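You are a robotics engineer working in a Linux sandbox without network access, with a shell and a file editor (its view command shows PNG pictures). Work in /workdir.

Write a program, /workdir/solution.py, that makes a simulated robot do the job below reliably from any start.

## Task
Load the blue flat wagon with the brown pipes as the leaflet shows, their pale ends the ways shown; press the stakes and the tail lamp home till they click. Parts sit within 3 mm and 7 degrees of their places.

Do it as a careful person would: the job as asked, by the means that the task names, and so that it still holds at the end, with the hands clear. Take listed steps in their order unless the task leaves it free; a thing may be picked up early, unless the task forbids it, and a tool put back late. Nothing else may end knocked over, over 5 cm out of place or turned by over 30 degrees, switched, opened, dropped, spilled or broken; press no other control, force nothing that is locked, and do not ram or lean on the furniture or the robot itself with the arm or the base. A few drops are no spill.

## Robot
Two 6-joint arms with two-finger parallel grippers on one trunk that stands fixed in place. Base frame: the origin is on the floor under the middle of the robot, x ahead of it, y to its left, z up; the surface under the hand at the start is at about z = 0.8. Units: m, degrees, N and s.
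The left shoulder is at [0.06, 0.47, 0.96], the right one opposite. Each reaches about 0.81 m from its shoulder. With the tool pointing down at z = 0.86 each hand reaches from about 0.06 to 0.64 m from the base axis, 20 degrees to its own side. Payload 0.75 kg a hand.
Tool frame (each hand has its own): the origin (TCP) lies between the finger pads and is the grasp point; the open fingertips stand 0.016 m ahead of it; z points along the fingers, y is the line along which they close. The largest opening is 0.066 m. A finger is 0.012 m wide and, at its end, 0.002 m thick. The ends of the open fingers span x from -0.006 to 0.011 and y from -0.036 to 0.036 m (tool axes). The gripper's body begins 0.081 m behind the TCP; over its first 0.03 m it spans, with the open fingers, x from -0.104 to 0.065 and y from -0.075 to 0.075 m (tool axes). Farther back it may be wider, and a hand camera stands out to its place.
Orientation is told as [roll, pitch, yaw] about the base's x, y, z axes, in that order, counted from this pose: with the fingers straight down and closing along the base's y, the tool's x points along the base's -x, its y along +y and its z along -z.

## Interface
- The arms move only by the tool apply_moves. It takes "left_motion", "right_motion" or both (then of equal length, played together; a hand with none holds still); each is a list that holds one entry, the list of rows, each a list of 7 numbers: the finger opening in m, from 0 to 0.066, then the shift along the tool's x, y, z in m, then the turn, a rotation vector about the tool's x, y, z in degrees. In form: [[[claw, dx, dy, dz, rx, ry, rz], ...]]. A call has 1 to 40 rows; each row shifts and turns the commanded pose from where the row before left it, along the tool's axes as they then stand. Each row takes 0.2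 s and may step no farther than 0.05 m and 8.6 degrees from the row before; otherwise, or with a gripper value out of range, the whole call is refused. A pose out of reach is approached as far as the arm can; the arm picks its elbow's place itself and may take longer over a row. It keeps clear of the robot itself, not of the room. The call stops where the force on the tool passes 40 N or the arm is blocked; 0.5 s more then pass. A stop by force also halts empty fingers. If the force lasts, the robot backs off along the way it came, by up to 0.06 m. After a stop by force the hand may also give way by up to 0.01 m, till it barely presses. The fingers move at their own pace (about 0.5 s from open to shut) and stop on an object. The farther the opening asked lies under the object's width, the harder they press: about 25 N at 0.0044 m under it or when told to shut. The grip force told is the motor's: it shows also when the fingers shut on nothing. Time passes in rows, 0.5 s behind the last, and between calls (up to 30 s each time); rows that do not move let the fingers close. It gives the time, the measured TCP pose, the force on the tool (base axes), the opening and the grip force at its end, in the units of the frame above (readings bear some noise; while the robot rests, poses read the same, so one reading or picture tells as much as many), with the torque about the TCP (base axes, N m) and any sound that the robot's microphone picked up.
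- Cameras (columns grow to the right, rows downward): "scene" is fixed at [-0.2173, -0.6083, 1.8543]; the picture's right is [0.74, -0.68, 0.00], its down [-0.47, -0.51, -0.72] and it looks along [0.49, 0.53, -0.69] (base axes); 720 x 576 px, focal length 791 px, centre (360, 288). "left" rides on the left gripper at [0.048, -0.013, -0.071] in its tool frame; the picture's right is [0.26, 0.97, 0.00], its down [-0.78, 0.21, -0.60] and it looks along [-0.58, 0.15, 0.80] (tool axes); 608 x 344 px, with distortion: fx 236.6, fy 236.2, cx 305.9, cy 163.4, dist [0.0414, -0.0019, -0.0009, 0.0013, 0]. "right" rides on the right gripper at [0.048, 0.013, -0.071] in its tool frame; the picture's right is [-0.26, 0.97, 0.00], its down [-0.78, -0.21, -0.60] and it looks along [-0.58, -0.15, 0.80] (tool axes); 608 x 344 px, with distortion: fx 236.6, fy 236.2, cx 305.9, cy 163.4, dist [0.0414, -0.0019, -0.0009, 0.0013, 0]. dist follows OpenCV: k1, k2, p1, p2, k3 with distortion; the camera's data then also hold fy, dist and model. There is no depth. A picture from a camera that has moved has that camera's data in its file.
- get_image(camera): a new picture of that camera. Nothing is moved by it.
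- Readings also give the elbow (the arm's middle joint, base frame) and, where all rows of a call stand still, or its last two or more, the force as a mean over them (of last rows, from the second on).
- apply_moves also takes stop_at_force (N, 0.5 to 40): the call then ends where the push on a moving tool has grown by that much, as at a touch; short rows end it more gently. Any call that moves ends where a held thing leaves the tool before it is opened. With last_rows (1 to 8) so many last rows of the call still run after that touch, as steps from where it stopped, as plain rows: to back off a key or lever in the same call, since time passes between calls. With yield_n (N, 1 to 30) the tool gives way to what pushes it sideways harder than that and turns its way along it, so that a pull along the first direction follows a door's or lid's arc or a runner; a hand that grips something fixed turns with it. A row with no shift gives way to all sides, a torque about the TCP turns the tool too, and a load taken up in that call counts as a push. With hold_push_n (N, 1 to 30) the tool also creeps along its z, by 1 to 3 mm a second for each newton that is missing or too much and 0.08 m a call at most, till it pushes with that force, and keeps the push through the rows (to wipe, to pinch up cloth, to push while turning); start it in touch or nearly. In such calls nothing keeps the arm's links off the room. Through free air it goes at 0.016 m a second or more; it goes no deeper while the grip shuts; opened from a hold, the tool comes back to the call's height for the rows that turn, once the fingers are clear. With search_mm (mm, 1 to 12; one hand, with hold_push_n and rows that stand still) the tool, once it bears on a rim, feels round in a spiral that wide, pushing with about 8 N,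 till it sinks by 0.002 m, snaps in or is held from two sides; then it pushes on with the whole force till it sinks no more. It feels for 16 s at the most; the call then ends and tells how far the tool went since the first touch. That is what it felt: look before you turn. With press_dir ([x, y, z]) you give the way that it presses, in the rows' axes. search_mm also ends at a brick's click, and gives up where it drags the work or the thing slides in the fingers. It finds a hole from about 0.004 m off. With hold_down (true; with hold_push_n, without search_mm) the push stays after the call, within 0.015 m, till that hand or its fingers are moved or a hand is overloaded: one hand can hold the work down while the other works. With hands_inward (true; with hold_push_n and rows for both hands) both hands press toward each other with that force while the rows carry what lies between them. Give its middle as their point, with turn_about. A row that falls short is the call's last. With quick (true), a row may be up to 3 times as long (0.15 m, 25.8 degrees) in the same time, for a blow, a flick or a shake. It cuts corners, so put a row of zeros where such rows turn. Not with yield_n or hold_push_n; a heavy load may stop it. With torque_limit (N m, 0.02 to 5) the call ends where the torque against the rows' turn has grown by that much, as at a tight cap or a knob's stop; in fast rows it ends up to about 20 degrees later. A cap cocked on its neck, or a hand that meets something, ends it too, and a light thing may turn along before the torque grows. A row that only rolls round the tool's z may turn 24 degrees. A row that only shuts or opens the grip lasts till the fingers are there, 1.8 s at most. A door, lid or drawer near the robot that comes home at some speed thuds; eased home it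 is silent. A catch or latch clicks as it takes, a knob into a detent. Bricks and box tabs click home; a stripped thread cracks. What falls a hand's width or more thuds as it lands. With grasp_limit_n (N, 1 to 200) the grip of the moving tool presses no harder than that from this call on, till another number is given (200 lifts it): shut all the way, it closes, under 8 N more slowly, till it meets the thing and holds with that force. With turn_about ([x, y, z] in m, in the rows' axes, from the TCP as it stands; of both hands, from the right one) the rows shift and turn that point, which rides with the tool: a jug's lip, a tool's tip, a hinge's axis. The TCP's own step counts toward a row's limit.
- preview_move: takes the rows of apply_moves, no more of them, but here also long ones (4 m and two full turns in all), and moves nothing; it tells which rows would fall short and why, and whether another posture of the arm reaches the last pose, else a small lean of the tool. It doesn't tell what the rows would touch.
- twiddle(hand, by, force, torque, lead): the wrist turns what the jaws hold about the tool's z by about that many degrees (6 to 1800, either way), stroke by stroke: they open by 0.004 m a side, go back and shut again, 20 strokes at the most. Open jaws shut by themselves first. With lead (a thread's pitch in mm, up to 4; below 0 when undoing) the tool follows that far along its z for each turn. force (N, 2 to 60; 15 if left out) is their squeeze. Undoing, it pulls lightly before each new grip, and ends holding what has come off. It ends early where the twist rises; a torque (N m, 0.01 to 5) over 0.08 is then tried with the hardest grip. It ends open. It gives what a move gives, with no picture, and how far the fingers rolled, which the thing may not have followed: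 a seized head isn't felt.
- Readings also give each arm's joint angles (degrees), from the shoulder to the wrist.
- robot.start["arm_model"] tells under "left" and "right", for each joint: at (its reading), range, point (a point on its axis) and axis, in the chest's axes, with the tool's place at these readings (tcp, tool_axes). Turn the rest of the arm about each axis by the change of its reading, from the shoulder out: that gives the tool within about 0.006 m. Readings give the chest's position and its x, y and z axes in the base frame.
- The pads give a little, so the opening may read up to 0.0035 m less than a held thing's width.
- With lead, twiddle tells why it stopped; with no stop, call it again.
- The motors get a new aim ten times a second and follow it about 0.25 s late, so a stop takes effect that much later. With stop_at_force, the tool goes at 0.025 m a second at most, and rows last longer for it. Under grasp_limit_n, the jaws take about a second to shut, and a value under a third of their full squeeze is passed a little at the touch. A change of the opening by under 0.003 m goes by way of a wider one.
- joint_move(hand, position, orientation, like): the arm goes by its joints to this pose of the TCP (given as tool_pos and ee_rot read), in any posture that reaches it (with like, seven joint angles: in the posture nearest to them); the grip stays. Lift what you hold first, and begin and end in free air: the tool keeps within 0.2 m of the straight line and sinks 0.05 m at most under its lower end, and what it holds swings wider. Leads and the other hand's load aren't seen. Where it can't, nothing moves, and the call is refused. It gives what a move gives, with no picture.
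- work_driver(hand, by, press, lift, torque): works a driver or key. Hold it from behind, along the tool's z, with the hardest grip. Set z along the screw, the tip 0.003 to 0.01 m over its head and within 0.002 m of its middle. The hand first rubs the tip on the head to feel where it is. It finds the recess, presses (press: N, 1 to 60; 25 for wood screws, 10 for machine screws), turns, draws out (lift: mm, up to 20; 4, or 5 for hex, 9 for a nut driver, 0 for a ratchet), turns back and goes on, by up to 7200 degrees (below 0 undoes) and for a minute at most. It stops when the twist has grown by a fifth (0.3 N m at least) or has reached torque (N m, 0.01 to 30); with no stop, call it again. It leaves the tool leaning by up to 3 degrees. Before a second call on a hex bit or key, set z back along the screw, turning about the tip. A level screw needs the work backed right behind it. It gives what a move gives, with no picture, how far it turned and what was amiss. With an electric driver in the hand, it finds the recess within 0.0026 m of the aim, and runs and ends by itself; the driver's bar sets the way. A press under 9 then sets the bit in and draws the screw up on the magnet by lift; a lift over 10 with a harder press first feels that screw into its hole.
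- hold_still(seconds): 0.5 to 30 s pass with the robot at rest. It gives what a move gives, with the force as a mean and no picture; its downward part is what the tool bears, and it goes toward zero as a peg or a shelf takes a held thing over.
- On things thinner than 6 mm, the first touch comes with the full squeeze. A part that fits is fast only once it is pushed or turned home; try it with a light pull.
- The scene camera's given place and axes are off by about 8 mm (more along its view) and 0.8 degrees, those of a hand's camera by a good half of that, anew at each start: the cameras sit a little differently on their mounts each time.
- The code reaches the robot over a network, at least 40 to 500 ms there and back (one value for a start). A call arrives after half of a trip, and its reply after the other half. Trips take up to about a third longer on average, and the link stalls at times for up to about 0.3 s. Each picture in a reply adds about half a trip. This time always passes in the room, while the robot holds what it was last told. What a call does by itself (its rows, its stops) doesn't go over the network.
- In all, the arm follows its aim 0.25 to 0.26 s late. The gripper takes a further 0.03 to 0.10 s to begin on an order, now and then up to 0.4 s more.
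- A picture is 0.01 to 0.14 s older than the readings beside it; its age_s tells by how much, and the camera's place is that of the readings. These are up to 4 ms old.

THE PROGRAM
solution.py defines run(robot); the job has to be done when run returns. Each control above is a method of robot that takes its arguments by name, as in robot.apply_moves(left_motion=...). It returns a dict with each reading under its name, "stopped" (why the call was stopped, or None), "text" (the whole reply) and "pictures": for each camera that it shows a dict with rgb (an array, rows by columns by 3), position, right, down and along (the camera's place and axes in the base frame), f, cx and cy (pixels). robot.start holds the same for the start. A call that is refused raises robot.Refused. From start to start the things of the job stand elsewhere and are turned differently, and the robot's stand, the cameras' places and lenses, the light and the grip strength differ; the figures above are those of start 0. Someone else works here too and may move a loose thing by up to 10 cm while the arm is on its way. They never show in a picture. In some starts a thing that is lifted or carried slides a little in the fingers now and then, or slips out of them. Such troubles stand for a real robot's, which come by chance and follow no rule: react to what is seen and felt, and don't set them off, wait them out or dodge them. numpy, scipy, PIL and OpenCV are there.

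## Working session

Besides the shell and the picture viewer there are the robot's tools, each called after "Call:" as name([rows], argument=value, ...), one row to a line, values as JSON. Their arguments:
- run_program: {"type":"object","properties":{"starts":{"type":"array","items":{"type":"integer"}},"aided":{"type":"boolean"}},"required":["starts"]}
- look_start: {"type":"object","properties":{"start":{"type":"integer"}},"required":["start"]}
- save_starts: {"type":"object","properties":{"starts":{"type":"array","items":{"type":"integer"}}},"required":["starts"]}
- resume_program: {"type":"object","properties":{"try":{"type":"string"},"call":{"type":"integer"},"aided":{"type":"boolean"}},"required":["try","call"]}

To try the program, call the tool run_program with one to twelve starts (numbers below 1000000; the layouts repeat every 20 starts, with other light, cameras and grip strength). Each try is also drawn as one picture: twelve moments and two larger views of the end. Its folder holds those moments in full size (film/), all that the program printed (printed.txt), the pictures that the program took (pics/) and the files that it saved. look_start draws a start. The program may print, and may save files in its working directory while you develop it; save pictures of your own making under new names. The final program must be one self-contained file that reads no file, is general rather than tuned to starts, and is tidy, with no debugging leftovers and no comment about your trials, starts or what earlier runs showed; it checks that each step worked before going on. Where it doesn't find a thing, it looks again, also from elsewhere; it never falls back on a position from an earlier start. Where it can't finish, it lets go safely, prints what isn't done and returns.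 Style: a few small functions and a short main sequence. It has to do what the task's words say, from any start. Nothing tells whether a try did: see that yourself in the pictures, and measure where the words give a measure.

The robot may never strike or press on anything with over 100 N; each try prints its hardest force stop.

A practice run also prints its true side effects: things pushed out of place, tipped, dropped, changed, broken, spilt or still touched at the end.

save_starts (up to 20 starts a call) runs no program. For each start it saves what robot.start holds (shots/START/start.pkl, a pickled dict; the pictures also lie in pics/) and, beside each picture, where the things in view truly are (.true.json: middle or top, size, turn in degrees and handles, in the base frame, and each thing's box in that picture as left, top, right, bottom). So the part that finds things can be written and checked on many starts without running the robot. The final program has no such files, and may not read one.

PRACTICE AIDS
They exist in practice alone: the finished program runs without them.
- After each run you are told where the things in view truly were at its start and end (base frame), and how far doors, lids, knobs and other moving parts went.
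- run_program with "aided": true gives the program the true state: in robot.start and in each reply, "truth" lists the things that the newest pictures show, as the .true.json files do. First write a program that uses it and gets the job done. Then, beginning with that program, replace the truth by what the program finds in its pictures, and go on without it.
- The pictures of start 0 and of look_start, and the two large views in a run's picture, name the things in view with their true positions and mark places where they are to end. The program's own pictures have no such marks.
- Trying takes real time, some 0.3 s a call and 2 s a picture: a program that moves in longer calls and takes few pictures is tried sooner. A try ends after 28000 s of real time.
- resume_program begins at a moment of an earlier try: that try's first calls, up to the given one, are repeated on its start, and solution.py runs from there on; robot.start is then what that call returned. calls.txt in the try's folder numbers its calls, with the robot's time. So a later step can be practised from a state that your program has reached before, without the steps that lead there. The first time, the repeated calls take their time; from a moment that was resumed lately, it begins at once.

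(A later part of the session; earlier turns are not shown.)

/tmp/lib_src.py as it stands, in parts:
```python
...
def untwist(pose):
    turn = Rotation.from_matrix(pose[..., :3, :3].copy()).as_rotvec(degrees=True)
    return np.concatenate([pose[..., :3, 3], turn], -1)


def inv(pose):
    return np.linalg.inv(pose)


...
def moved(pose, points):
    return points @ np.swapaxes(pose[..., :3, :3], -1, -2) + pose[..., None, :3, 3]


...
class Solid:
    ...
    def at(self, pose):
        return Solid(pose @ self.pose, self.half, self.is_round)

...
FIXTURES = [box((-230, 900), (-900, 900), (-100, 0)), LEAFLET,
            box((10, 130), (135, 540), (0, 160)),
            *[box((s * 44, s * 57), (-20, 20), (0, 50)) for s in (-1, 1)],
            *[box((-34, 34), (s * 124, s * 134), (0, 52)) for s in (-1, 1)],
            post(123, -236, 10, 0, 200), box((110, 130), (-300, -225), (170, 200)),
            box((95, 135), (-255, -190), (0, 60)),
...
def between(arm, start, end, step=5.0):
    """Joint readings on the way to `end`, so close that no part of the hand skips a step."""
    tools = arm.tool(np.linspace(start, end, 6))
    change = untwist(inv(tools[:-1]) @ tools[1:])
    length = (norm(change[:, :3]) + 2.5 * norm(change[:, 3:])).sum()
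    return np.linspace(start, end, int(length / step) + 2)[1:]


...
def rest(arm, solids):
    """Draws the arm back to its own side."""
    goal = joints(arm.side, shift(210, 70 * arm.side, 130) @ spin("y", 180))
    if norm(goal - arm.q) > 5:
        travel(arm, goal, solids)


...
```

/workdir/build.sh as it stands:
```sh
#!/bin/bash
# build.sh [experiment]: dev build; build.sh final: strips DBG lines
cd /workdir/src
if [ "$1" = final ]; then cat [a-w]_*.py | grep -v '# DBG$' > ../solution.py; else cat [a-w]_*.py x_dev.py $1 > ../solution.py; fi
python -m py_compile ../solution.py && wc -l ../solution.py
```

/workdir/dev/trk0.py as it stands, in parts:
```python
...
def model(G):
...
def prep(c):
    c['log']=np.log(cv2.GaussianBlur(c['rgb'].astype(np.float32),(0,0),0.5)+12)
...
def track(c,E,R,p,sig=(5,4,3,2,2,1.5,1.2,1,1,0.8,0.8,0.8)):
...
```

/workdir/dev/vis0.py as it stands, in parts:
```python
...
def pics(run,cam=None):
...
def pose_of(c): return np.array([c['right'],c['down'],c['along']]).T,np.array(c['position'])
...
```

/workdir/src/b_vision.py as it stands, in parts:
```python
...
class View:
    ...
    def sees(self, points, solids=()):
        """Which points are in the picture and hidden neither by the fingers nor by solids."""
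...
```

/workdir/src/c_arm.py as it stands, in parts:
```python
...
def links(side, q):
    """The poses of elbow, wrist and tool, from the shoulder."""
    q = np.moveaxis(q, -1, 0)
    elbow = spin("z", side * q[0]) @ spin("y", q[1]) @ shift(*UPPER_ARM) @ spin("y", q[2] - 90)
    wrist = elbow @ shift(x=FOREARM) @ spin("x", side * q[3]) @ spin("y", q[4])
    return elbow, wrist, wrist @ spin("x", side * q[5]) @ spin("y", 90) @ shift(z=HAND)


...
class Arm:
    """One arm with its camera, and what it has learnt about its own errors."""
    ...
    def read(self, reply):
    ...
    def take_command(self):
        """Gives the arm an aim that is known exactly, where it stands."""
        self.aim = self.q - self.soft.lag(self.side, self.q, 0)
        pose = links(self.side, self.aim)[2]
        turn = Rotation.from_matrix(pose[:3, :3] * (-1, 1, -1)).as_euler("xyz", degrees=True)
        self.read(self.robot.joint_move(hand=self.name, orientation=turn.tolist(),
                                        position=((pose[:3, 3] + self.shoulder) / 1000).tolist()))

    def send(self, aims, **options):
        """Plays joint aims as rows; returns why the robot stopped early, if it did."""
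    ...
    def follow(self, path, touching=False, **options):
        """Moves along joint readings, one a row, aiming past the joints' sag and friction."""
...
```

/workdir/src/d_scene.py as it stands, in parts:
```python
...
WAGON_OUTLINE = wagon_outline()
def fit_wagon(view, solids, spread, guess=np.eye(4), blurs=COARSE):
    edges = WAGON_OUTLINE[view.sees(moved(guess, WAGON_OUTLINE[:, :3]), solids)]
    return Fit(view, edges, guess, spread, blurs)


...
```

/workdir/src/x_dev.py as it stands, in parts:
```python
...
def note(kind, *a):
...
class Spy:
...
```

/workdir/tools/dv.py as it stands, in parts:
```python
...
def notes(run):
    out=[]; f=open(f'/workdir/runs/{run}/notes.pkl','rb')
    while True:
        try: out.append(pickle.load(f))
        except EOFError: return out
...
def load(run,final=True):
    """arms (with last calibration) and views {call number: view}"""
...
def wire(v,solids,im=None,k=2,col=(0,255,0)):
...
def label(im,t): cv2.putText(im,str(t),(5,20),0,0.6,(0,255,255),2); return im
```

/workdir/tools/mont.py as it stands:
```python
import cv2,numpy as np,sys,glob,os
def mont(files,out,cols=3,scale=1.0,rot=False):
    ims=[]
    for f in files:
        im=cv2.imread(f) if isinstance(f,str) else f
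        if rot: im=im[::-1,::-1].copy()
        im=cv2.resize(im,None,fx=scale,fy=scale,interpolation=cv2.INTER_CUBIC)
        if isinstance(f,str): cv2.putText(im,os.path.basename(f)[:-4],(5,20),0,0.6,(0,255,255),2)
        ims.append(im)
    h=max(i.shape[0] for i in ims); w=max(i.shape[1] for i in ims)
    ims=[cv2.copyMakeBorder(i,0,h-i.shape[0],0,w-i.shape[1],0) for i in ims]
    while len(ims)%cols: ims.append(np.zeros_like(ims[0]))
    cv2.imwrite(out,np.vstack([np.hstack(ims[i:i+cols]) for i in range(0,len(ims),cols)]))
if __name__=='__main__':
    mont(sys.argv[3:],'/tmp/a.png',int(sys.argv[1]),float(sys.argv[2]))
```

Call:
run_program(starts=[0,8,11,13,5])

```text
start 0: the program ran to its end; ended at 280 s after 130 calls; force stops 0; side effects: none; picture: runs/008_start0/film.png
truly, at the start (base frame, m): brown pipe middle [0.33, -0.13, 0.83], turned -90.0 degrees; brown pipe middle [0.377, -0.13, 0.83], turned -90.0 degrees; wooden saddle middle [0.568, 0.113, 0.82], turned 28.0 degrees; wooden saddle middle [0.349, 0.04, 0.82], turned -85.0 degrees; brown pipe middle [0.424, -0.13, 0.83], turned -90.0 degrees; brown pipe middle [0.471, -0.13, 0.83], turned -90.0 degrees; wooden saddle middle [0.544, 0.012, 0.82], turned 2.0 degrees; wooden saddle middle [0.396, -0.017, 0.82], turned 89.0 degrees; brown pipe middle [0.518, -0.13, 0.83], turned -90.0 degrees; brown pipe middle [0.565, -0.13, 0.83], turned -90.0 degrees; yellow stake middle [0.35, 0.325, 0.854], turned -90.0 degrees; yellow stake middle [0.35, 0.279, 0.854], turned -90.0 degrees; yellow stake middle [0.35, 0.233, 0.854], turned -90.0 degrees; yellow stake middle [0.35, 0.187, 0.854], turned -90.0 degrees; red tail lamp middle [0.361, 0.438, 0.826], turned 168.0 degrees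; blue flat wagon middle [0.492, 0.096, 0.855], turned -90.0 degrees
truly, at the end (base frame, m): brown pipe middle [0.33, -0.13, 0.83], turned -90.0 degrees; brown pipe middle [0.377, -0.13, 0.83], turned -90.0 degrees; wooden saddle middle [0.568, 0.113, 0.82], turned 28.0 degrees; wooden saddle middle [0.349, 0.04, 0.82], turned -85.0 degrees; brown pipe middle [0.424, -0.13, 0.83], turned -90.0 degrees; brown pipe middle [0.471, -0.13, 0.83], turned -90.0 degrees; wooden saddle middle [0.544, 0.012, 0.82], turned 2.0 degrees; wooden saddle middle [0.396, -0.017, 0.82], turned 89.0 degrees; brown pipe middle [0.518, -0.13, 0.83], turned -90.0 degrees; brown pipe middle [0.565, -0.13, 0.83], turned -90.0 degrees; yellow stake middle [0.35, 0.325, 0.854], turned -90.0 degrees; yellow stake middle [0.35, 0.279, 0.854], turned -90.0 degrees; yellow stake middle [0.35, 0.233, 0.854], turned -90.0 degrees; yellow stake middle [0.35, 0.187, 0.854], turned -90.0 degrees; red tail lamp middle [0.361, 0.438, 0.826], turned 168.0 degrees; leaflet middle [0.493, 0.446, 0.947], turned -90.0 degrees
truly, parts that move: blue flat wagon second wheelset turns from 0 (shut) to 360 (open) degrees: 0 at the start, 0 to 0 on the way, 0 at the end; signal arm turns from 0 (shut) to 45 (open) degrees: -0 at the start, -0 to -0 on the way, -0 at the end; signal lever turns from 0 (shut) to 45 (open) degrees: -0 at the start, -0 to -0 on the way, -0 at the end
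279.7 130

start 8: the program ran to its end; ended at 291 s after 131 calls; force stops 0; side effects: none; picture: runs/008_start8/film.png
truly, at the start (base frame, m): brown pipe middle [0.38, -0.03, 0.83], turned -90.0 degrees; brown pipe middle [0.427, -0.03, 0.83], turned -90.0 degrees; wooden saddle middle [0.479, 0.26, 0.82], turned -160.0 degrees; wooden saddle middle [0.628, 0.191, 0.82], turned -149.0 degrees; brown pipe middle [0.474, -0.03, 0.83], turned -90.0 degrees; brown pipe middle [0.521, -0.03, 0.83], turned -90.0 degrees; wooden saddle middle [0.398, 0.214, 0.82], turned -46.0 degrees; wooden saddle middle [0.388, 0.083, 0.82], turned -108.0 degrees; brown pipe middle [0.568, -0.03, 0.83], turned -90.0 degrees; brown pipe middle [0.615, -0.03, 0.83], turned -90.0 degrees; yellow stake middle [0.4, 0.425, 0.854], turned -90.0 degrees; yellow stake middle [0.4, 0.379, 0.854], turned -90.0 degrees; yellow stake middle [0.4, 0.333, 0.854], turned -90.0 degrees; yellow stake middle [0.4, 0.287, 0.854], turned -90.0 degrees; red tail lamp middle [0.38, 0.518, 0.826], turned 18.0 degrees; signal arm middle [0.661, -0.058, 1.0], turned to -0.0 degrees (shut 0.0, open 45.0)
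truly, at the end (base frame, m): brown pipe middle [0.38, -0.03, 0.83], turned -90.0 degrees; brown pipe middle [0.427, -0.03, 0.83], turned -90.0 degrees; wooden saddle middle [0.479, 0.26, 0.82], turned -160.0 degrees; wooden saddle middle [0.628, 0.191, 0.82], turned -149.0 degrees; brown pipe middle [0.474, -0.03, 0.83], turned -90.0 degrees; brown pipe middle [0.521, -0.03, 0.83], turned -90.0 degrees; wooden saddle middle [0.398, 0.214, 0.82], turned -46.0 degrees; wooden saddle middle [0.388, 0.083, 0.82], turned -108.0 degrees; brown pipe middle [0.615, -0.03, 0.83], turned -90.0 degrees; yellow stake middle [0.4, 0.425, 0.854], turned -90.0 degrees; yellow stake middle [0.4, 0.379, 0.854], turned -90.0 degrees; yellow stake middle [0.4, 0.333, 0.854], turned -90.0 degrees; yellow stake middle [0.4, 0.287, 0.854], turned -90.0 degrees; red tail lamp middle [0.38, 0.518, 0.826], turned 18.0 degrees; leaflet middle [0.543, 0.546, 0.947], turned -90.0 degrees; pipe loading board middle [0.497, 0.32, 0.831], turned -90.0 degrees
truly, parts that move: signal arm turns from 0 (shut) to 45 (open) degrees: -0 at the start, -0 to -0 on the way, -0 at the end; blue flat wagon second wheelset turns from 0 (shut) to 360 (open) degrees: 0 at the start, 0 to 0 on the way, 0 at the end; signal lever turns from 0 (shut) to 45 (open) degrees: -0 at the start, -0 to -0 on the way, -0 at the end
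291.2 131

start 11: the program ran to its end; ended at 176 s after 92 calls; force stops 0; side effects: none; picture: runs/008_start11/film.png
truly, at the start (base frame, m): brown pipe middle [0.43, -0.13, 0.83], turned -90.0 degrees; brown pipe middle [0.477, -0.13, 0.83], turned -90.0 degrees; wooden saddle middle [0.433, 0.137, 0.82], turned 100.0 degrees; wooden saddle middle [0.464, 0.08, 0.82], turned -90.0 degrees; brown pipe middle [0.524, -0.13, 0.83], turned -90.0 degrees; brown pipe middle [0.571, -0.13, 0.83], turned -90.0 degrees; wooden saddle middle [0.464, 0.032, 0.82], turned -90.0 degrees; wooden saddle middle [0.464, -0.016, 0.82], turned -90.0 degrees; brown pipe middle [0.618, -0.13, 0.83], turned -90.0 degrees; brown pipe middle [0.665, -0.13, 0.83], turned -90.0 degrees; yellow stake middle [0.45, 0.325, 0.854], turned -90.0 degrees; yellow stake middle [0.45, 0.279, 0.854], turned -90.0 degrees; yellow stake middle [0.45, 0.233, 0.854], turned -90.0 degrees; yellow stake middle [0.45, 0.187, 0.854], turned -90.0 degrees; red tail lamp middle [0.475, 0.466, 0.826], turned 26.0 degrees; blue flat wagon middle [0.592, 0.096, 0.855], turned -90.0 degrees
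truly, at the end (base frame, m): brown pipe middle [0.43, -0.13, 0.83], turned -90.0 degrees; brown pipe middle [0.477, -0.13, 0.83], turned -90.0 degrees; wooden saddle middle [0.433, 0.137, 0.82], turned 100.0 degrees; wooden saddle middle [0.464, 0.08, 0.82], turned -90.0 degrees; brown pipe middle [0.524, -0.13, 0.83], turned -90.0 degrees; brown pipe middle [0.571, -0.13, 0.83], turned -90.0 degrees; wooden saddle middle [0.464, 0.032, 0.82], turned -90.0 degrees; wooden saddle middle [0.464, -0.016, 0.82], turned -90.0 degrees; brown pipe middle [0.618, -0.13, 0.83], turned -90.0 degrees; brown pipe middle [0.665, -0.13, 0.83], turned -90.0 degrees; yellow stake middle [0.45, 0.325, 0.854], turned -90.0 degrees; yellow stake middle [0.45, 0.279, 0.854], turned -90.0 degrees; yellow stake middle [0.45, 0.233, 0.854], turned -90.0 degrees; yellow stake middle [0.45, 0.187, 0.854], turned -90.0 degrees; red tail lamp middle [0.475, 0.466, 0.826], turned 26.0 degrees; blue flat wagon middle [0.592, 0.096, 0.855], turned -90.0 degrees
truly, parts that move: blue flat wagon second wheelset turns from 0 (shut) to 360 (open) degrees: 0 at the start, 0 to 0 on the way, 0 at the end
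  r = _umath_linalg.det(a, signature=signature)
Traceback (most recent call last):
  File "solution.py", line 737, in run
    left.send(q - lag + np.outer([1.3, -1.2, 1.1, -1, .9, -.8, .7, -.6, .4, 0], f))
    ~~~~~~~~~^^^^^^^^^^^^^^^^^^^^^^^^^^^^^^^^^^^^^^^^^^^^^^^^^^^^^^^^^^^^^^^^^^^^^^
  File "solution.py", line 384, in send
    for step in untwist(inv(poses[:-1]) @ poses[1:]):
                ~~~~~~~^^^^^^^^^^^^^^^^^^^^^^^^^^^^^
  File "solution.py", line 49, in untwist
    turn = Rotation.from_matrix(pose[..., :3, :3].copy()).as_rotvec(degrees=True)
           ~~~~~~~~~~~~~~~~~~~~^^^^^^^^^^^^^^^^^^^^^^^^^^
  File "scipy/spatial/transform/_rotation.pyx", line 1159, in scipy.spatial.transform._rotation.Rotation.from_matrix
numpy.linalg.LinAlgError: SVD did not converge

176.3 92

start 13: the program ran to its end; ended at 292 s after 132 calls; force stops 0; side effects: none; picture: runs/008_start13/film.png
truly, at the start (base frame, m): brown pipe middle [0.38, -0.13, 0.83], turned -90.0 degrees; brown pipe middle [0.427, -0.13, 0.83], turned -90.0 degrees; wooden saddle middle [0.453, 0.143, 0.82], turned 67.0 degrees; wooden saddle middle [0.414, 0.08, 0.82], turned -90.0 degrees; brown pipe middle [0.474, -0.13, 0.83], turned -90.0 degrees; brown pipe middle [0.521, -0.13, 0.83], turned -90.0 degrees; wooden saddle middle [0.39, 0.017, 0.82], turned 99.0 degrees; wooden saddle middle [0.414, -0.016, 0.82], turned -90.0 degrees; brown pipe middle [0.635, 0.044, 0.825], turned 74.0 degrees; brown pipe middle [0.629, -0.153, 0.825], turned -35.0 degrees; yellow stake middle [0.4, 0.325, 0.854], turned -90.0 degrees; yellow stake middle [0.4, 0.279, 0.854], turned -90.0 degrees; yellow stake middle [0.4, 0.233, 0.854], turned -90.0 degrees; yellow stake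 middle [0.4, 0.187, 0.854], turned -90.0 degrees; red tail lamp middle [0.409, 0.423, 0.826], turned -15.0 degrees; blue flat wagon middle [0.542, 0.096, 0.855], turned -90.0 degrees
truly, at the end (base frame, m): brown pipe middle [0.38, -0.13, 0.83], turned -90.0 degrees; brown pipe middle [0.427, -0.13, 0.83], turned -90.0 degrees; wooden saddle middle [0.453, 0.143, 0.82], turned 67.0 degrees; wooden saddle middle [0.414, 0.08, 0.82], turned -90.0 degrees; brown pipe middle [0.474, -0.13, 0.83], turned -90.0 degrees; brown pipe middle [0.521, -0.13, 0.83], turned -90.0 degrees; wooden saddle middle [0.39, 0.017, 0.82], turned 99.0 degrees; wooden saddle middle [0.414, -0.016, 0.82], turned -90.0 degrees; brown pipe middle [0.635, 0.044, 0.825], turned 74.0 degrees; brown pipe middle [0.629, -0.153, 0.825], turned -35.0 degrees; yellow stake middle [0.4, 0.325, 0.854], turned -90.0 degrees; yellow stake middle [0.4, 0.279, 0.854], turned -90.0 degrees; yellow stake middle [0.4, 0.233, 0.854], turned -90.0 degrees; yellow stake middle [0.4, 0.187, 0.854], turned -90.0 degrees; red tail lamp middle [0.409, 0.423, 0.826], turned -15.0 degrees; leaflet middle [0.543, 0.446, 0.947], turned -90.0 degrees
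truly, parts that move: signal arm turns from 0 (shut) to 45 (open) degrees: -0 at the start, -0 to -0 on the way, -0 at the end; signal lever turns from 0 (shut) to 45 (open) degrees: -0 at the start, -0 to -0 on the way, -0 at the end
291.5 132

start 5: the program ran to its end; ended at 19 s after 14 calls; force stops 0; side effects: none; picture: runs/008_start5/film.png
truly, at the start (base frame, m): brown pipe middle [0.28, -0.13, 0.83], turned -90.0 degrees; brown pipe middle [0.327, -0.13, 0.83], turned -90.0 degrees; wooden saddle middle [0.307, 0.46, 0.82], turned -10.0 degrees; wooden saddle middle [0.314, 0.08, 0.82], turned -90.0 degrees; brown pipe middle [0.374, -0.13, 0.83], turned -90.0 degrees; brown pipe middle [0.421, -0.13, 0.83], turned -90.0 degrees; wooden saddle middle [0.314, 0.032, 0.82], turned -90.0 degrees; wooden saddle middle [0.314, -0.016, 0.82], turned -90.0 degrees; brown pipe middle [0.468, -0.13, 0.83], turned -90.0 degrees; brown pipe middle [0.515, -0.13, 0.83], turned -90.0 degrees; yellow stake middle [0.3, 0.325, 0.854], turned -90.0 degrees; yellow stake middle [0.3, 0.279, 0.854], turned -90.0 degrees; yellow stake middle [0.3, 0.233, 0.854], turned -90.0 degrees; yellow stake middle [0.3, 0.187, 0.854], turned -90.0 degrees; red tail lamp middle [0.36, 0.204, 0.826], turned 172.0 degrees; blue flat wagon middle [0.442, 0.096, 0.855], turned -90.0 degrees
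truly, at the end (base frame, m): brown pipe middle [0.28, -0.13, 0.83], turned -90.0 degrees; brown pipe middle [0.327, -0.13, 0.83], turned -90.0 degrees; wooden saddle middle [0.307, 0.46, 0.82], turned -10.0 degrees; wooden saddle middle [0.314, 0.08, 0.82], turned -90.0 degrees; brown pipe middle [0.374, -0.13, 0.83], turned -90.0 degrees; brown pipe middle [0.421, -0.13, 0.83], turned -90.0 degrees; wooden saddle middle [0.314, 0.032, 0.82], turned -90.0 degrees; wooden saddle middle [0.314, -0.016, 0.82], turned -90.0 degrees; brown pipe middle [0.468, -0.13, 0.83], turned -90.0 degrees; brown pipe middle [0.515, -0.13, 0.83], turned -90.0 degrees; yellow stake middle [0.3, 0.325, 0.854], turned -90.0 degrees; yellow stake middle [0.3, 0.279, 0.854], turned -90.0 degrees; yellow stake middle [0.3, 0.233, 0.854], turned -90.0 degrees; yellow stake middle [0.3, 0.187, 0.854], turned -90.0 degrees; red tail lamp middle [0.36, 0.204, 0.826], turned 172.0 degrees; blue flat wagon middle [0.442, 0.096, 0.855], turned -90.0 degrees
Traceback (most recent call last):
  File "solution.py", line 722, in run
    views = calibrate(left, find_wagon(left, right), solids, 8)
  File "solution.py", line 671, in calibrate
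    travel(arm, q[choice], solids, 20)
    ~~~~~~^^^^^^^^^^^^^^^^^^^^^^^^^^^^
  File "solution.py", line 597, in travel
    raise Setback("there is no free way")
<run_path>.Setback: there is no free way

19.1 14
```

```bash
cd /workdir; grep -v view runs/008_start5/log.txt | cut -c1-150 | tail -6; for s in 0 13; do grep -E 'settle' runs/008_start$s/log.txt | cut -d' ' -f4- | sed 's/0\././g'; done; for s in 0 8 13; do grep -E 'calibrated' runs/008_start$s/log.txt | sed -n '9p;$p'| cut -d' ' -f4-; done; grep wagon runs/008_start8/log.txt | cut -d' ' -f4-
```

```text
8 11 wagon [0.86 3.93 -4.16 0.84 -0.47 0.99] 34.25 0.41
10 14 search [0.85 1.88 -4.98 0.69 -1.06 0.48] 325.23 0.56 0.42
10 14 wagon [1.53 2.89 -4.80 0.83 -1.31 1.06] 31.58 0.40
12 16 search [0.62 2.10 -4.87 0.71 -0.94 0.45] 331.90 0.57 0.41
12 16 wagon [-0.49 3.06 -4.17 0.93 0.34 0.86] 32.44 0.41
14 19 wagon [-0.58 2.89 -4.04 0.48 -0.05 0.79] 33.80 0.43
0 [.35 .80 1.39] [.09 -.44 -.07] [1.16 .04 2.27] [.32 -1.22 2.12]
1 [-.85 1.28 -.63] [1.57 -.15 .75] [.72 -.35 -.09] [.92 -1.50 .50]
0 [.69 1.04 -.33] [.26 .75 -.69] [.26 .39 -.39] [.36 .29 -.19]
1 [.45 .18 -2.42] [-1.09 .33 .82] [-2.24 -.76 -.73] [1.16 -1.28 1.30]
0 [.15 .40 2.01] [.05 .20 1.51] [-.53 .43 -.66] [.20 -.01 .63]
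1 [.33 .32 2.13] [-1.98 -2.31 -2.33] [1.91 .98 -.86] [-1.66 .56 -2.81]
0 [-.92 -.67 -.94] [-.26 -.85 .21] [-.61 .02 .05] [.54 -1.30 1.63]
1 [-1.02 1.83 -2.26] [-.04 .21 1.09] [-.26 -.29 -1.54] [.07 .89 -1.05]
0 [1.71 1.00 1.03] [-.35 -.58 .47] [-.01 .29 .42] [.20 -.36 .41]
1 [-1.65 .90 -6.03] [-.32 .12 -.93] [1.04 -1.75 6.17] [-.50 -.84 -5.49]
0 [.44 .97 -4.03] [-1.14 -.44 -.36] [-1.06 .57 -.62] [.14 -1.30 1.49]
1 [-1.59 -1.65 .12] [-.86 .09 2.12] [.10 1.95 -3.55] [1.18 -1.14 3.08]
0 [-.92 -.33 -2.23] [.74 .52 .66] [-.79 .26 -.43] [-.35 .09 -.07]
1 [-.53 -.28 2.62] [.96 1.02 -1.09] [-.80 -.57 -2.27] [-.35 -2.51 1.30]
0 [.10 -.61 -1.56] [-.91 .55 -1.55] [-.62 1.38 -3.05] [-.47 -.29 -.19]
1 [-.80 .24 -5.97] [.56 -1.79 .31] [-1.41 2.15 1.32] [.30 -1.46 6.63]
0 [.50 .17 .49] [.40 .26 .59] [.41 .05 -.02] [-.80 .75 -1.11]
1 [-1.27 .83 -.92] [.76 .77 .96] [-.07 -1.06 1.57] [.55 -1.03 .85]
0 [-.26 -.47 .34] [-1.36 1.64 -2.15] [-.86 .56 -.56] [-.16 -.86 .64]
1 [1.61 -.06 -1.93] [-1.32 1.23 -1.80] [-1.10 -.64 1.48] [-.48 -.72 1.87]
0 [-.25 -.45 .86] [-1.07 -.17 -.43] [-.07 -.18 -.24] [.24 -.26 .16]
1 [-2.38 -.92 .14] [-.28 -1.13 1.34] [.83 -.23 .43] [.53 .09 -.37]
0 [-1.25 .48 -.44] [-.68 .14 .27] [.55 -.32 .75] [-.68 -.55 -.03]
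1 [-.89 2.01 1.28] [1.10 .51 1.28] [.01 -2.28 .27] [-1.80 -1.72 -1.92]
0 [-1.12 -.53 -.32] [-.64 -.13 -.42] [-.34 -.23 -.42] [-.06 .36 .19]
1 [.52 1.19 -6.07] [-.17 -.42 .81] [-.67 -.82 1.11] [.10 -.30 4.02]
0 [.31 -.29 2.79] [-.37 -.21 -.91] [.09 .68 -.29] [-.49 -.11 -2.20]
1 [-2.32 -1.99 .89] [1.09 .57 4.37] [-.63 -.39 -.11] [.08 -.09 -1.81]
0 [.80 -.08 -1.65] [-1.52 -.79 -.04] [-.21 .53 .36] [1.10 .13 .34]
1 [-2.00 -.31 3.43] [.32 -1.81 2.51] [-.78 .60 -2.47] [-.06 .91 -1.78]
0 [.26 .09 -.52] [-.63 .37 -1.22] [.39 .88 -.63] [.07 .99 .48]
1 [-.49 1.02 -5.50] [-.30 -.28 .79] [1.04 .03 .88] [-1.10 .32 .30]
left [-445.55 372.73 146.15 0.48 0.18 -0.52 -1.93 -3.04 -0.52 -0.51 -0.13 0.89 -0.10 -0.10 0.02] [0.94 2.11 1.57 2.18 1.09 1.68 1.07 1.26 0.78]
right [-437.82 -565.14 143.83 -0.10 0.09 -0.53 0.29 -1.42 -2.61 0.75 0.04 -0.62 0.10 0.09 -0.10] [1.14 1.44 0.89 1.10 0.63 0.79 0.77]
left [-493.96 269.28 149.38 1.24 0.74 -0.55 -4.84 -2.66 -1.87 -0.15 0.22 1.87 -0.17 0.17 0.07] [1.42 1.04 2.31 0.96 1.43 1.14 1.29 1.73 1.57]
right [-480.66 -662.35 144.05 0.57 -0.17 -0.13 -2.05 0.99 3.59 -1.25 0.00 0.22 0.04 -0.00 0.14] [0.76 1.25 0.59 1.11 0.91 1.28 1.23]
left [-480.15 377.09 145.04 0.17 0.14 -0.62 0.36 1.04 3.17 -0.06 0.40 0.11 0.12 -0.50 -0.13] [1.61 0.66 0.90 0.71 0.86 1.05 1.34 1.26 1.14]
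right [-480.34 -557.84 147.46 1.24 0.50 -0.31 -5.33 1.54 2.37 -0.35 0.10 0.37 0.20 0.09 0.09] [1.08 1.53 1.52 1.21 1.21 0.81 2.39]
[-2.81 -1.44 -0.16 0.23 0.40 -0.02] 371.35 0.65
[-0.61 0.44 -0.62 0.20 0.46 -0.06] 377.47 0.69
[-0.40 -0.07 -0.37 0.01 0.33 -0.23] 410.66 0.68
[0.34 -0.69 0.16 -0.32 0.67 0.23] 249.05 0.67
[0.62 -1.24 1.51 -0.15 0.19 0.10] 350.63 0.64
[-1.40 0.74 -0.38 -0.03 0.52 -0.23] 219.89 0.55
[0.25 -0.26 -0.11 -0.24 0.41 0.03] 296.51 0.67
[-0.78 -0.23 0.35 -0.13 0.52 0.07] 345.22 0.58
[17.59 -4.90 5.93 0.79 -0.95 -0.25] 314.54 0.52
[0.93 0.31 1.37 -0.10 -0.20 -0.04] 370.36 0.61
[0.19 -1.00 1.22 -0.30 -0.07 -0.13] 342.04 0.57
[-0.05 -0.57 0.03 -0.27 -0.08 -0.07] 333.03 0.58
[0.47 0.30 0.34 0.13 -0.22 0.02] 282.94 0.54
[-0.28 -0.07 0.97 -0.24 -0.03 -0.06] 288.98 0.50
```

```bash
cd /workdir && python - <<'E'
import sys; sys.path.insert(0,'tools')
from dv import *
N=notes('008_start13'); F=[r for r in N if r[0]=='follow' and r[1]!='right']
i0=[i for i,r in enumerate(F) if r[1]=='dither'][0]
for i in range(i0-4,i0+30):
    r,p=F[i],F[i-1]
    print(r[1][0],' '.join('|%5.2f %5.2f %5.2f'%((r[5]-p[5])[j],(r[4]-p[4])[j],(r[4]-r[5])[j]) for j in(0,1,2,4)))
print(F[i0][2])
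E
```

```text
l | 0.38  0.02  0.04 |-0.02 -0.04  1.78 |-0.01 -0.03  0.02 |-0.03  0.06  0.59
l |-0.38 -0.02  0.40 |-0.02 -0.03  1.77 | 0.08  0.02 -0.05 |-0.11  0.02  0.72
l | 0.37 -0.01  0.01 | 0.66 -0.01  1.10 | 0.07  0.25  0.13 |-0.11 -0.48  0.35
l | 0.00 -0.01  0.00 | 0.00 -0.03  1.08 |-0.39  0.07  0.58 | 0.46  0.40  0.29
d | 0.09  0.02 -0.07 | 0.10  0.02  1.00 |-0.09 -0.02  0.66 |-0.30  0.03  0.62
d | 0.08  0.03 -0.11 | 0.09 -0.02  0.89 |-0.17 -0.11  0.71 |-0.29 -0.44  0.46
d | 0.05  0.07 -0.09 | 0.11  0.05  0.83 |-0.05 -0.21  0.55 | 0.15  0.23  0.54
d |-0.03  0.07  0.01 | 0.06  0.09  0.87 | 0.16  0.07  0.46 |-0.07 -0.31  0.30
l |-0.98 -0.62  0.38 | 0.52  0.05  0.39 | 0.49  0.16  0.12 | 0.23  0.09  0.16
l | 0.38 -0.07 -0.07 | 0.02  0.02  0.39 |-0.38  0.16  0.67 | 0.01  0.50  0.64
l | 0.38  0.11 -0.34 |-0.67 -0.03  1.04 |-0.38 -0.15  0.89 |-0.33 -0.12  0.85
l |-0.38  0.05  0.09 | 0.67  0.03  0.39 | 0.37 -0.09  0.42 |-0.15 -0.35  0.65
d | 0.75  0.56 -0.09 |-1.12 -0.06  1.45 | 0.54  0.42  0.30 | 0.00 -0.29  0.36
d | 0.11 -0.01 -0.22 |-0.38 -0.38  1.45 | 0.20  0.31  0.42 | 0.15  0.62  0.83
d | 0.12  0.26 -0.08 |-0.00 -0.25  1.20 |-0.12  0.03  0.57 |-0.47 -0.56  0.75
d |-0.13  0.05  0.11 | 0.24  0.02  0.98 |-0.15 -0.05  0.66 | 0.08 -0.12  0.55
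l |-0.38 -0.02  0.47 |-0.82 -0.14  1.66 | 1.16  0.59  0.10 |-0.33 -0.23  0.65
l |-0.03 -0.05  0.45 | 1.35  0.03  0.33 |-0.38  0.12  0.60 | 0.15  0.10  0.61
l |-0.01 -0.10  0.36 | 0.02  0.05  0.36 |-0.39  0.02  1.00 |-0.15 -0.32  0.43
l | 0.78  0.05 -0.37 |-0.66  0.01  1.03 |-0.05 -0.09  0.97 | 0.31  0.03  0.15
d |-0.56  0.02  0.20 | 0.43  0.24  0.84 |-0.48 -0.70  0.75 | 0.38  0.77  0.54
d |-0.18 -0.13  0.26 | 0.20  0.13  0.77 |-0.21 -0.30  0.65 |-0.13 -0.13  0.55
d |-0.06 -0.11  0.20 | 0.07  0.12  0.83 | 0.09 -0.01  0.55 |-0.00 -0.12  0.43
d | 0.06  0.03  0.18 |-0.06  0.04  0.93 | 0.10  0.01  0.46 | 0.12  0.14  0.45
l |-0.72 -0.42  0.48 |-0.90 -0.28  1.54 | 0.42  0.37  0.41 | 0.25  0.02  0.22
l |-0.03 -0.14  0.37 | 1.35  0.08  0.27 |-0.85 -0.27  0.99 |-0.15  0.25  0.63
l | 0.79  0.11 -0.31 | 0.03  0.08  0.32 | 0.36 -0.07  0.55 |-0.16 -0.37  0.42
l |-0.78 -0.04  0.43 |-0.65  0.02  0.98 | 0.37 -0.01  0.18 | 0.34  0.35  0.43
d | 0.59  0.10 -0.06 | 0.58  0.18  0.59 |-1.36 -0.64  0.89 | 0.22  0.40  0.61
d | 0.10  0.00 -0.15 | 0.40  0.38  0.57 |-0.30 -0.51  0.68 |-0.20 -0.05  0.76
d | 0.09  0.34  0.10 | 0.01  0.17  0.73 | 0.21 -0.01  0.47 |-0.15 -0.30  0.61
d |-0.25 -0.06  0.29 |-0.16 -0.05  0.85 | 0.22  0.39  0.64 | 0.15  0.01  0.47
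l | 2.90  2.32 -0.29 |22.28 21.92  0.48 |-37.82 -37.33  1.12 |15.39 15.29  0.38
l |-0.90 -0.05  0.56 | 0.37  0.15  0.26 |-0.56 -0.05  1.63 | 0.13 -0.41 -0.16
[36.35 18.41 94.82  4.13 26.82 -9.95]
```

```bash
cd /workdir && python - <<'E'
s=open('src/d_scene.py').read()
s=s.replace('''WAGON_OUTLINE[view.sees(moved(guess, WAGON_OUTLINE[:, :3]), solids)]''','''WAGON_OUTLINE[view.sees(moved(guess, WAGON_OUTLINE[:, :3]), [solid.at(guess) for solid in solids])]''')
open('src/d_scene.py','w').write(s)
E
cat > src/e5.py <<'E'
def run(robot):
    robot = Spy(robot); a = Arm(robot, "left"); b = Arm(robot, "right"); a.take_command(); b.take_command(); rest(b, [])
    a.follow(between(a, a.q, np.array([55, 25, 60, 4, 55, -10.]), 25))
    def rec(tag): note("j", tag, a.aim, a.q - a.aim, np.delete(a.reply['left_joint angles'], 2) - a.aim, a.force)
    for i in range(6): a.send(a.aim[None]); rec("still")
    for i in range(3): a.read(robot.hold_still(seconds=2)); rec("hold")
    d = np.array([1, 1, -1, 1, 1, 1.])
    for s in (1, -1):
        for i in range(14): a.send(a.aim + s * 0.2 * np.outer([1], d)); rec("step%d" % s)
    for s in (1, -1):
        for i in range(8): a.send(a.aim + s * 0.4 * np.outer(np.arange(1, 6) / 5, d)); rec("ramp%d" % s)
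    for i in range(6): a.send(a.aim[None]); rec("still")
    for i in range(6):
        a.send(a.aim + (-1) ** i * 3 * np.outer(np.minimum(1, np.arange(1, 14) / 10), d)); rec("long")
E
./build.sh e5.py
```

```text
728 ../solution.py
```

Call:
run_program(starts=[13])

```text
start 13: the program ran to its end; ended at 110 s after 69 calls; force stops 0; side effects: none; picture: runs/009_start13/film.png
truly, at the start (base frame, m): brown pipe middle [0.38, -0.13, 0.83], turned -90.0 degrees; brown pipe middle [0.427, -0.13, 0.83], turned -90.0 degrees; wooden saddle middle [0.453, 0.143, 0.82], turned 67.0 degrees; wooden saddle middle [0.414, 0.08, 0.82], turned -90.0 degrees; brown pipe middle [0.474, -0.13, 0.83], turned -90.0 degrees; brown pipe middle [0.521, -0.13, 0.83], turned -90.0 degrees; wooden saddle middle [0.39, 0.017, 0.82], turned 99.0 degrees; wooden saddle middle [0.414, -0.016, 0.82], turned -90.0 degrees; brown pipe middle [0.635, 0.044, 0.825], turned 74.0 degrees; brown pipe middle [0.629, -0.153, 0.825], turned -35.0 degrees; yellow stake middle [0.4, 0.325, 0.854], turned -90.0 degrees; yellow stake middle [0.4, 0.279, 0.854], turned -90.0 degrees; yellow stake middle [0.4, 0.233, 0.854], turned -90.0 degrees; yellow stake middle [0.4, 0.187, 0.854], turned -90.0 degrees; red tail lamp middle [0.409, 0.423, 0.826], turned -15.0 degrees; blue flat wagon middle [0.542, 0.096, 0.855], turned -90.0 degrees
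truly, at the end (base frame, m): brown pipe middle [0.38, -0.13, 0.83], turned -90.0 degrees; brown pipe middle [0.427, -0.13, 0.83], turned -90.0 degrees; wooden saddle middle [0.453, 0.143, 0.82], turned 67.0 degrees; wooden saddle middle [0.414, 0.08, 0.82], turned -90.0 degrees; brown pipe middle [0.474, -0.13, 0.83], turned -90.0 degrees; brown pipe middle [0.521, -0.13, 0.83], turned -90.0 degrees; wooden saddle middle [0.39, 0.017, 0.82], turned 99.0 degrees; wooden saddle middle [0.414, -0.016, 0.82], turned -90.0 degrees; brown pipe middle [0.635, 0.044, 0.825], turned 74.0 degrees; brown pipe middle [0.629, -0.153, 0.825], turned -35.0 degrees; yellow stake middle [0.4, 0.325, 0.854], turned -90.0 degrees; yellow stake middle [0.4, 0.279, 0.854], turned -90.0 degrees; yellow stake middle [0.4, 0.233, 0.854], turned -90.0 degrees; yellow stake middle [0.4, 0.187, 0.854], turned -90.0 degrees; red tail lamp middle [0.409, 0.423, 0.826], turned -15.0 degrees; blue flat wagon second wheelset middle [0.542, 0.029, 0.837], turned to 0.0 degrees (shut 0.0, open 360.0)
truly, parts that move: blue flat wagon second wheelset turns from 0 (shut) to 360 (open) degrees: 0 at the start, 0 to 0 on the way, 0 at the end
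```

```bash
cd /workdir && python - <<'E'
import sys; sys.path.insert(0,'tools')
from dv import *
for r in notes('009_start13'):
    if r[0]=='j': print(r[1],' '.join('%.2f'%x for x in r[3]).replace('0.','.'),'|',np.abs(r[3]-r[4]).max().round(1))
E
```

```text
still .31 .41 1.38 -.10 -.14 .35 | 0.2
still .29 .44 1.31 -.09 -.10 .33 | 0.1
still .28 .46 1.27 -.08 -.07 .32 | 0.1
still .27 .51 1.17 -.07 -.02 .31 | 0.1
still .25 .46 1.30 -.03 -.19 .28 | 0.2
still .24 .47 1.25 -.03 -.16 .27 | 0.1
hold .23 .52 1.15 -.02 -.11 .26 | 0.1
hold .25 .54 1.13 -.16 -.12 .35 | 0.2
hold .24 .59 1.05 -.15 -.09 .34 | 0.1
step1 .03 .40 1.25 -.34 -.30 .13 | 0.1
step1 -.25 .67 .78 -.22 .35 -.26 | 0.1
step1 -.36 .62 .77 -.53 .42 -.11 | 0.1
step1 -.49 .64 .78 .19 .33 -.31 | 0.1
step1 -.31 .34 1.14 -.15 -.15 -.38 | 0.2
step1 -.35 .55 .99 -.25 .23 -.14 | 0.2
step1 -.41 .64 .75 -.21 .41 -.28 | 0.1
step1 -.36 .57 .96 -.24 .20 -.17 | 0.2
step1 -.47 .66 .88 -.10 .23 -.32 | 0.1
step1 -.45 .59 .92 -.21 .17 -.33 | 0.1
step1 -.22 .45 .99 -.36 .04 .02 | 0.1
step1 -.36 .40 1.18 -.20 -.26 -.27 | 0.0
step1 -.33 .45 1.14 -.20 .14 .01 | 0.1
step1 -.56 .47 1.15 .16 .06 -.36 | 0.1
step-1 -.28 .68 .93 .22 .06 -.03 | 0.1
step-1 -.10 .93 .65 -.02 .04 .16 | 0.1
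step-1 .09 1.11 .46 -.11 .03 .35 | 0.1
step-1 .27 1.27 .35 .05 .18 .24 | 0.1
step-1 .30 1.47 .12 .24 .41 .08 | 0.1
step-1 .34 1.69 -.09 .10 .68 .19 | 0.1
step-1 .41 1.86 .09 -.00 .18 .42 | 0.2
step-1 .26 1.98 .41 .15 .14 .03 | 0.1
step-1 .26 2.12 .23 .06 .54 .17 | 0.1
step-1 .38 2.11 .07 -.06 .46 .34 | 0.1
step-1 .14 1.95 .35 .27 .14 -.18 | 0.1
step-1 .32 2.06 .21 -.10 .39 .18 | 0.2
step-1 .39 1.85 .57 -.09 -.11 .32 | 0.1
step-1 .21 2.01 .43 .07 .24 -.07 | 0.0
ramp1 -.21 1.56 .88 .06 -.30 -.55 | 0.1
ramp1 -.37 1.17 .95 -.23 .17 -.28 | 0.1
ramp1 -.36 .74 1.30 -.32 -.19 -.07 | 0.2
ramp1 -.34 .41 1.32 -.08 -.08 -.41 | 0.1
ramp1 -.30 .38 1.57 -.27 -.38 -.22 | 0.1
ramp1 -.37 .49 1.30 .05 -.14 -.35 | 0.1
ramp1 -.31 .33 1.58 -.21 -.38 .01 | 0.2
ramp1 -.18 .39 1.47 -.37 -.43 .07 | 0.1
ramp-1 .22 .86 .77 -.28 -.03 .49 | 0.1
ramp-1 .40 1.20 .49 .01 .34 .30 | 0.1
ramp-1 .45 1.63 .65 -.22 -.11 .48 | 0.1
ramp-1 .28 1.96 .46 .21 .07 .09 | 0.2
ramp-1 .48 1.89 .64 -.19 -.04 .46 | 0.0
ramp-1 .24 1.90 .59 .35 -.00 -.02 | 0.1
ramp-1 .37 2.02 .37 .01 -.02 .31 | 0.1
ramp-1 .39 2.00 .50 -.03 -.12 .29 | 0.2
still .36 1.96 .53 -.01 -.11 .26 | 0.2
still .34 1.95 .52 .00 -.09 .24 | 0.1
still .31 1.91 .55 .03 -.08 .20 | 0.1
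still .30 1.89 .56 .03 -.07 .19 | 0.1
still .29 1.89 .53 .04 -.03 .18 | 0.1
still .28 1.87 .54 .05 -.03 .17 | 0.1
long -.35 .46 1.16 -.28 -.07 -.18 | 0.1
long .39 2.07 .34 .04 .20 .48 | 0.2
long -.24 .48 1.13 -.29 .13 .08 | 0.1
long .33 1.99 .32 .16 .31 .30 | 0.1
long -.30 .38 1.26 -.25 .01 -.23 | 0.1
long .37 1.98 .40 .08 .12 .22 | 0.1
```

```bash
cd /workdir && python - <<'E'
import sys; sys.path.insert(0,'tools')
from dv import *
R=[r for r in notes('009_start13') if r[0]=='j']
for r in R[2:6]+R[14:23]+R[31:37]+R[41:45]:
    T0=links(-1,r[2])[2]; T=links(-1,r[2]+r[3])[2]; T2=links(-1,r[2]+r[4])[2]
    print(r[1],' '.join('%5.2f'%x for x in r[4]),'|',untwist(inv(T0)@T),untwist(inv(T0)@T2))
E
```

```text
still  0.23  0.49  1.21 -0.08 -0.04  0.20 | [10.33 -3.58  9.72  0.34  1.64 -0.17] [10.32 -3.07  9.78  0.31  1.65 -0.09]
still  0.23  0.49  1.21 -0.08 -0.04  0.20 | [10.14 -3.44  9.77  0.34  1.64 -0.17] [10.32 -3.07  9.78  0.31  1.65 -0.09]
still  0.23  0.49  1.21 -0.08 -0.04  0.20 | [10.11 -3.35  9.81  0.34  1.54 -0.18] [10.32 -3.07  9.78  0.31  1.65 -0.09]
still  0.23  0.49  1.21 -0.08 -0.04  0.20 | [10.01 -3.26  9.77  0.34  1.54 -0.18] [10.32 -3.07  9.78  0.31  1.65 -0.09]
step1 -0.37  0.69  0.81 -0.28  0.36 -0.20 | [10.66  4.1   9.05 -0.24  1.79 -0.1 ] [10.81  4.36  9.68 -0.25  1.89 -0.04]
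step1 -0.47  0.69  0.71 -0.18  0.46 -0.40 | [10.26  4.69  8.92 -0.23  1.82 -0.03] [10.5   5.21  9.19 -0.23  1.87  0.03]
step1 -0.37  0.59  0.81 -0.38  0.36 -0.10 | [10.4   4.38  9.11 -0.25  1.74 -0.11] [10.21  4.8   8.74 -0.36  1.8  -0.09]
step1 -0.47  0.59  0.91 -0.18  0.26 -0.20 | [10.49  5.21  9.59 -0.21  1.77 -0.11] [10.46  5.41  9.1  -0.27  1.77 -0.19]
step1 -0.47  0.59  0.81 -0.18  0.26 -0.40 | [10.15  5.41  9.13 -0.3   1.69 -0.04] [ 9.76  5.51  8.68 -0.29  1.67  0.01]
step1 -0.27  0.39  1.01 -0.28  0.06 -0.10 | [ 9.23  3.49  8.3  -0.32  1.51 -0.12] [ 9.13  3.73  7.82 -0.28  1.48 -0.08]
step1 -0.37  0.39  1.21 -0.18 -0.24 -0.30 | [ 9.12  4.69  8.55 -0.31  1.32 -0.05] [ 9.37  4.72  8.6  -0.29  1.37 -0.04]
step1 -0.37  0.49  1.11 -0.18  0.26 -0.10 | [10.44  4.35  8.8  -0.25  1.72 -0.32] [10.95  4.62  9.08 -0.23  1.86 -0.25]
step1 -0.57  0.49  1.11  0.12  0.16 -0.30 | [10.3   5.82  8.91 -0.1   1.63 -0.33] [10.52  6.02  8.91 -0.13  1.71 -0.38]
step-1  0.23  2.09  0.21  0.12  0.56  0.10 | [14.97 -3.18 20.95  0.56  2.85 -0.18] [14.77 -3.01 20.61  0.59  2.82 -0.17]
step-1  0.33  2.09  0.01 -0.08  0.56  0.30 | [13.53 -4.12 20.25  0.52  2.62 -0.18] [13.45 -3.56 19.85  0.48  2.64 -0.16]
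step-1  0.13  1.89  0.41  0.22  0.16 -0.10 | [13.44 -2.6  19.77  0.61  2.37 -0.03] [13.64 -2.36 19.52  0.57  2.41 -0.09]
step-1  0.33  2.09  0.21  0.02  0.36  0.00 | [13.97 -3.66 20.25  0.48  2.63 -0.03] [14.05 -4.09 20.62  0.58  2.62  0.08]
step-1  0.43  1.89  0.51 -0.08 -0.04  0.30 | [13.38 -4.44 19.85  0.48  2.29 -0.13] [13.44 -4.92 20.05  0.52  2.34 -0.08]
step-1  0.23  1.99  0.41  0.12  0.26 -0.10 | [14.74 -3.29 20.64  0.57  2.63  0.03] [14.53 -3.63 20.4   0.62  2.61  0.05]
ramp1 -0.27  0.39  1.51 -0.18 -0.24 -0.30 | [11.24  4.09 10.06 -0.3   1.59 -0.04] [11.35  3.43  9.93 -0.19  1.67  0.02]
ramp1 -0.37  0.49  1.21 -0.08 -0.04 -0.30 | [10.7   4.02  9.85 -0.07  1.62 -0.14] [10.57  4.38  9.53 -0.18  1.65 -0.11]
ramp1 -0.37  0.39  1.41 -0.18 -0.24 -0.10 | [10.8   4.38  9.6  -0.3   1.53 -0.33] [10.56  4.89  9.45 -0.3   1.56 -0.27]
ramp1 -0.17  0.39  1.51 -0.38 -0.44 -0.00 | [10.14  3.69  9.81 -0.37  1.45 -0.21] [10.42  3.61 10.08 -0.37  1.49 -0.13]
```

```bash
cd /workdir/dev && cat > l2.py <<'E'
from trk0 import *
out,G=pickle.load(open('poses0.pkl','rb')); E=model(G)
for run in('004_start3','004_start19'):
    P=pics(run,'left'); D=[]
    for (r,n),(R,p,W) in sorted(out.items()):
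        if r!=run or n<65 or n>115: continue
        c=P[n]; prep(c); R,p,i=track(c,E,R,p,(1,0.8)); Rr,pr=pose_of(c); Rr=Rot.from_matrix(Rr).as_matrix()
        tip=np.array([-0.02,-0.04,0.08])
        D.append(np.r_[(p+R@tip-pr-Rr@tip)*1e3,np.degrees(Rot.from_matrix(R@Rr.T).as_rotvec()),1e3*(np.array(c['read']['left_tool_pos'])),i['wt'].sum()])
    D=np.array(D); print(run,len(D)); np.set_printoptions(suppress=True,precision=2); print(D[:,:6]-D[:,:6].mean(0))
E
python l2.py
```

```text
004_start3 11
[[ 0.13 -0.02  0.1   0.1   0.09  0.03]
 [-0.11  0.05  0.13  0.06 -0.02  0.05]
 [ 0.45 -0.17  0.18  0.12  0.06  0.06]
 [-0.43  0.   -0.37  0.21 -0.1   0.24]
 [ 0.03  0.25 -0.58  0.12  0.03  0.11]
 [-0.1   0.26 -0.27  0.01 -0.16  0.03]
 [-0.28 -0.09 -0.34  0.09 -0.12  0.01]
 [-0.12  0.18 -0.06  0.06 -0.04 -0.07]
 [-0.1  -0.02 -0.63  0.02 -0.16  0.08]
 [ 0.25 -0.01  0.36 -0.4   0.12 -0.26]
 [ 0.28 -0.44  1.48 -0.4   0.29 -0.28]]
004_start19 11
[[-0.05  0.28  0.15 -0.08 -0.02 -0.14]
 [-0.18  0.44 -0.21 -0.07  0.01 -0.04]
 [-0.02  0.53 -0.46  0.02  0.13 -0.04]
 [ 0.22  0.28 -0.35 -0.06 -0.06 -0.04]
 [-0.44 -0.13  0.18 -0.03 -0.5  -0.32]
 [-0.2  -0.39  0.24 -0.13 -0.25 -0.08]
 [ 0.42 -0.21  0.2  -0.05  0.1   0.  ]
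 [ 0.68 -0.1   0.23 -0.07 -0.04  0.04]
 [ 0.35 -0.03  0.06 -0.01  0.04  0.11]
 [ 0.22 -0.17  0.23 -0.12  0.09 -0.03]
 [-1.02 -0.5  -0.26  0.59  0.5   0.55]]
```

```bash
cd /workdir
python - <<'E'
import sys; sys.path.insert(0,'tools')
from dv import *
A,V,N=load('008_start13'); L=[v for v in V.values()]
ims=[label(wire(v,FIXTURES[1:],k=1),v.n) for v in L[10:17]+L[-4:]+[L[-7]]]
mont(ims,'/tmp/a.png',3,1)
E
```

```text
(no output)
```

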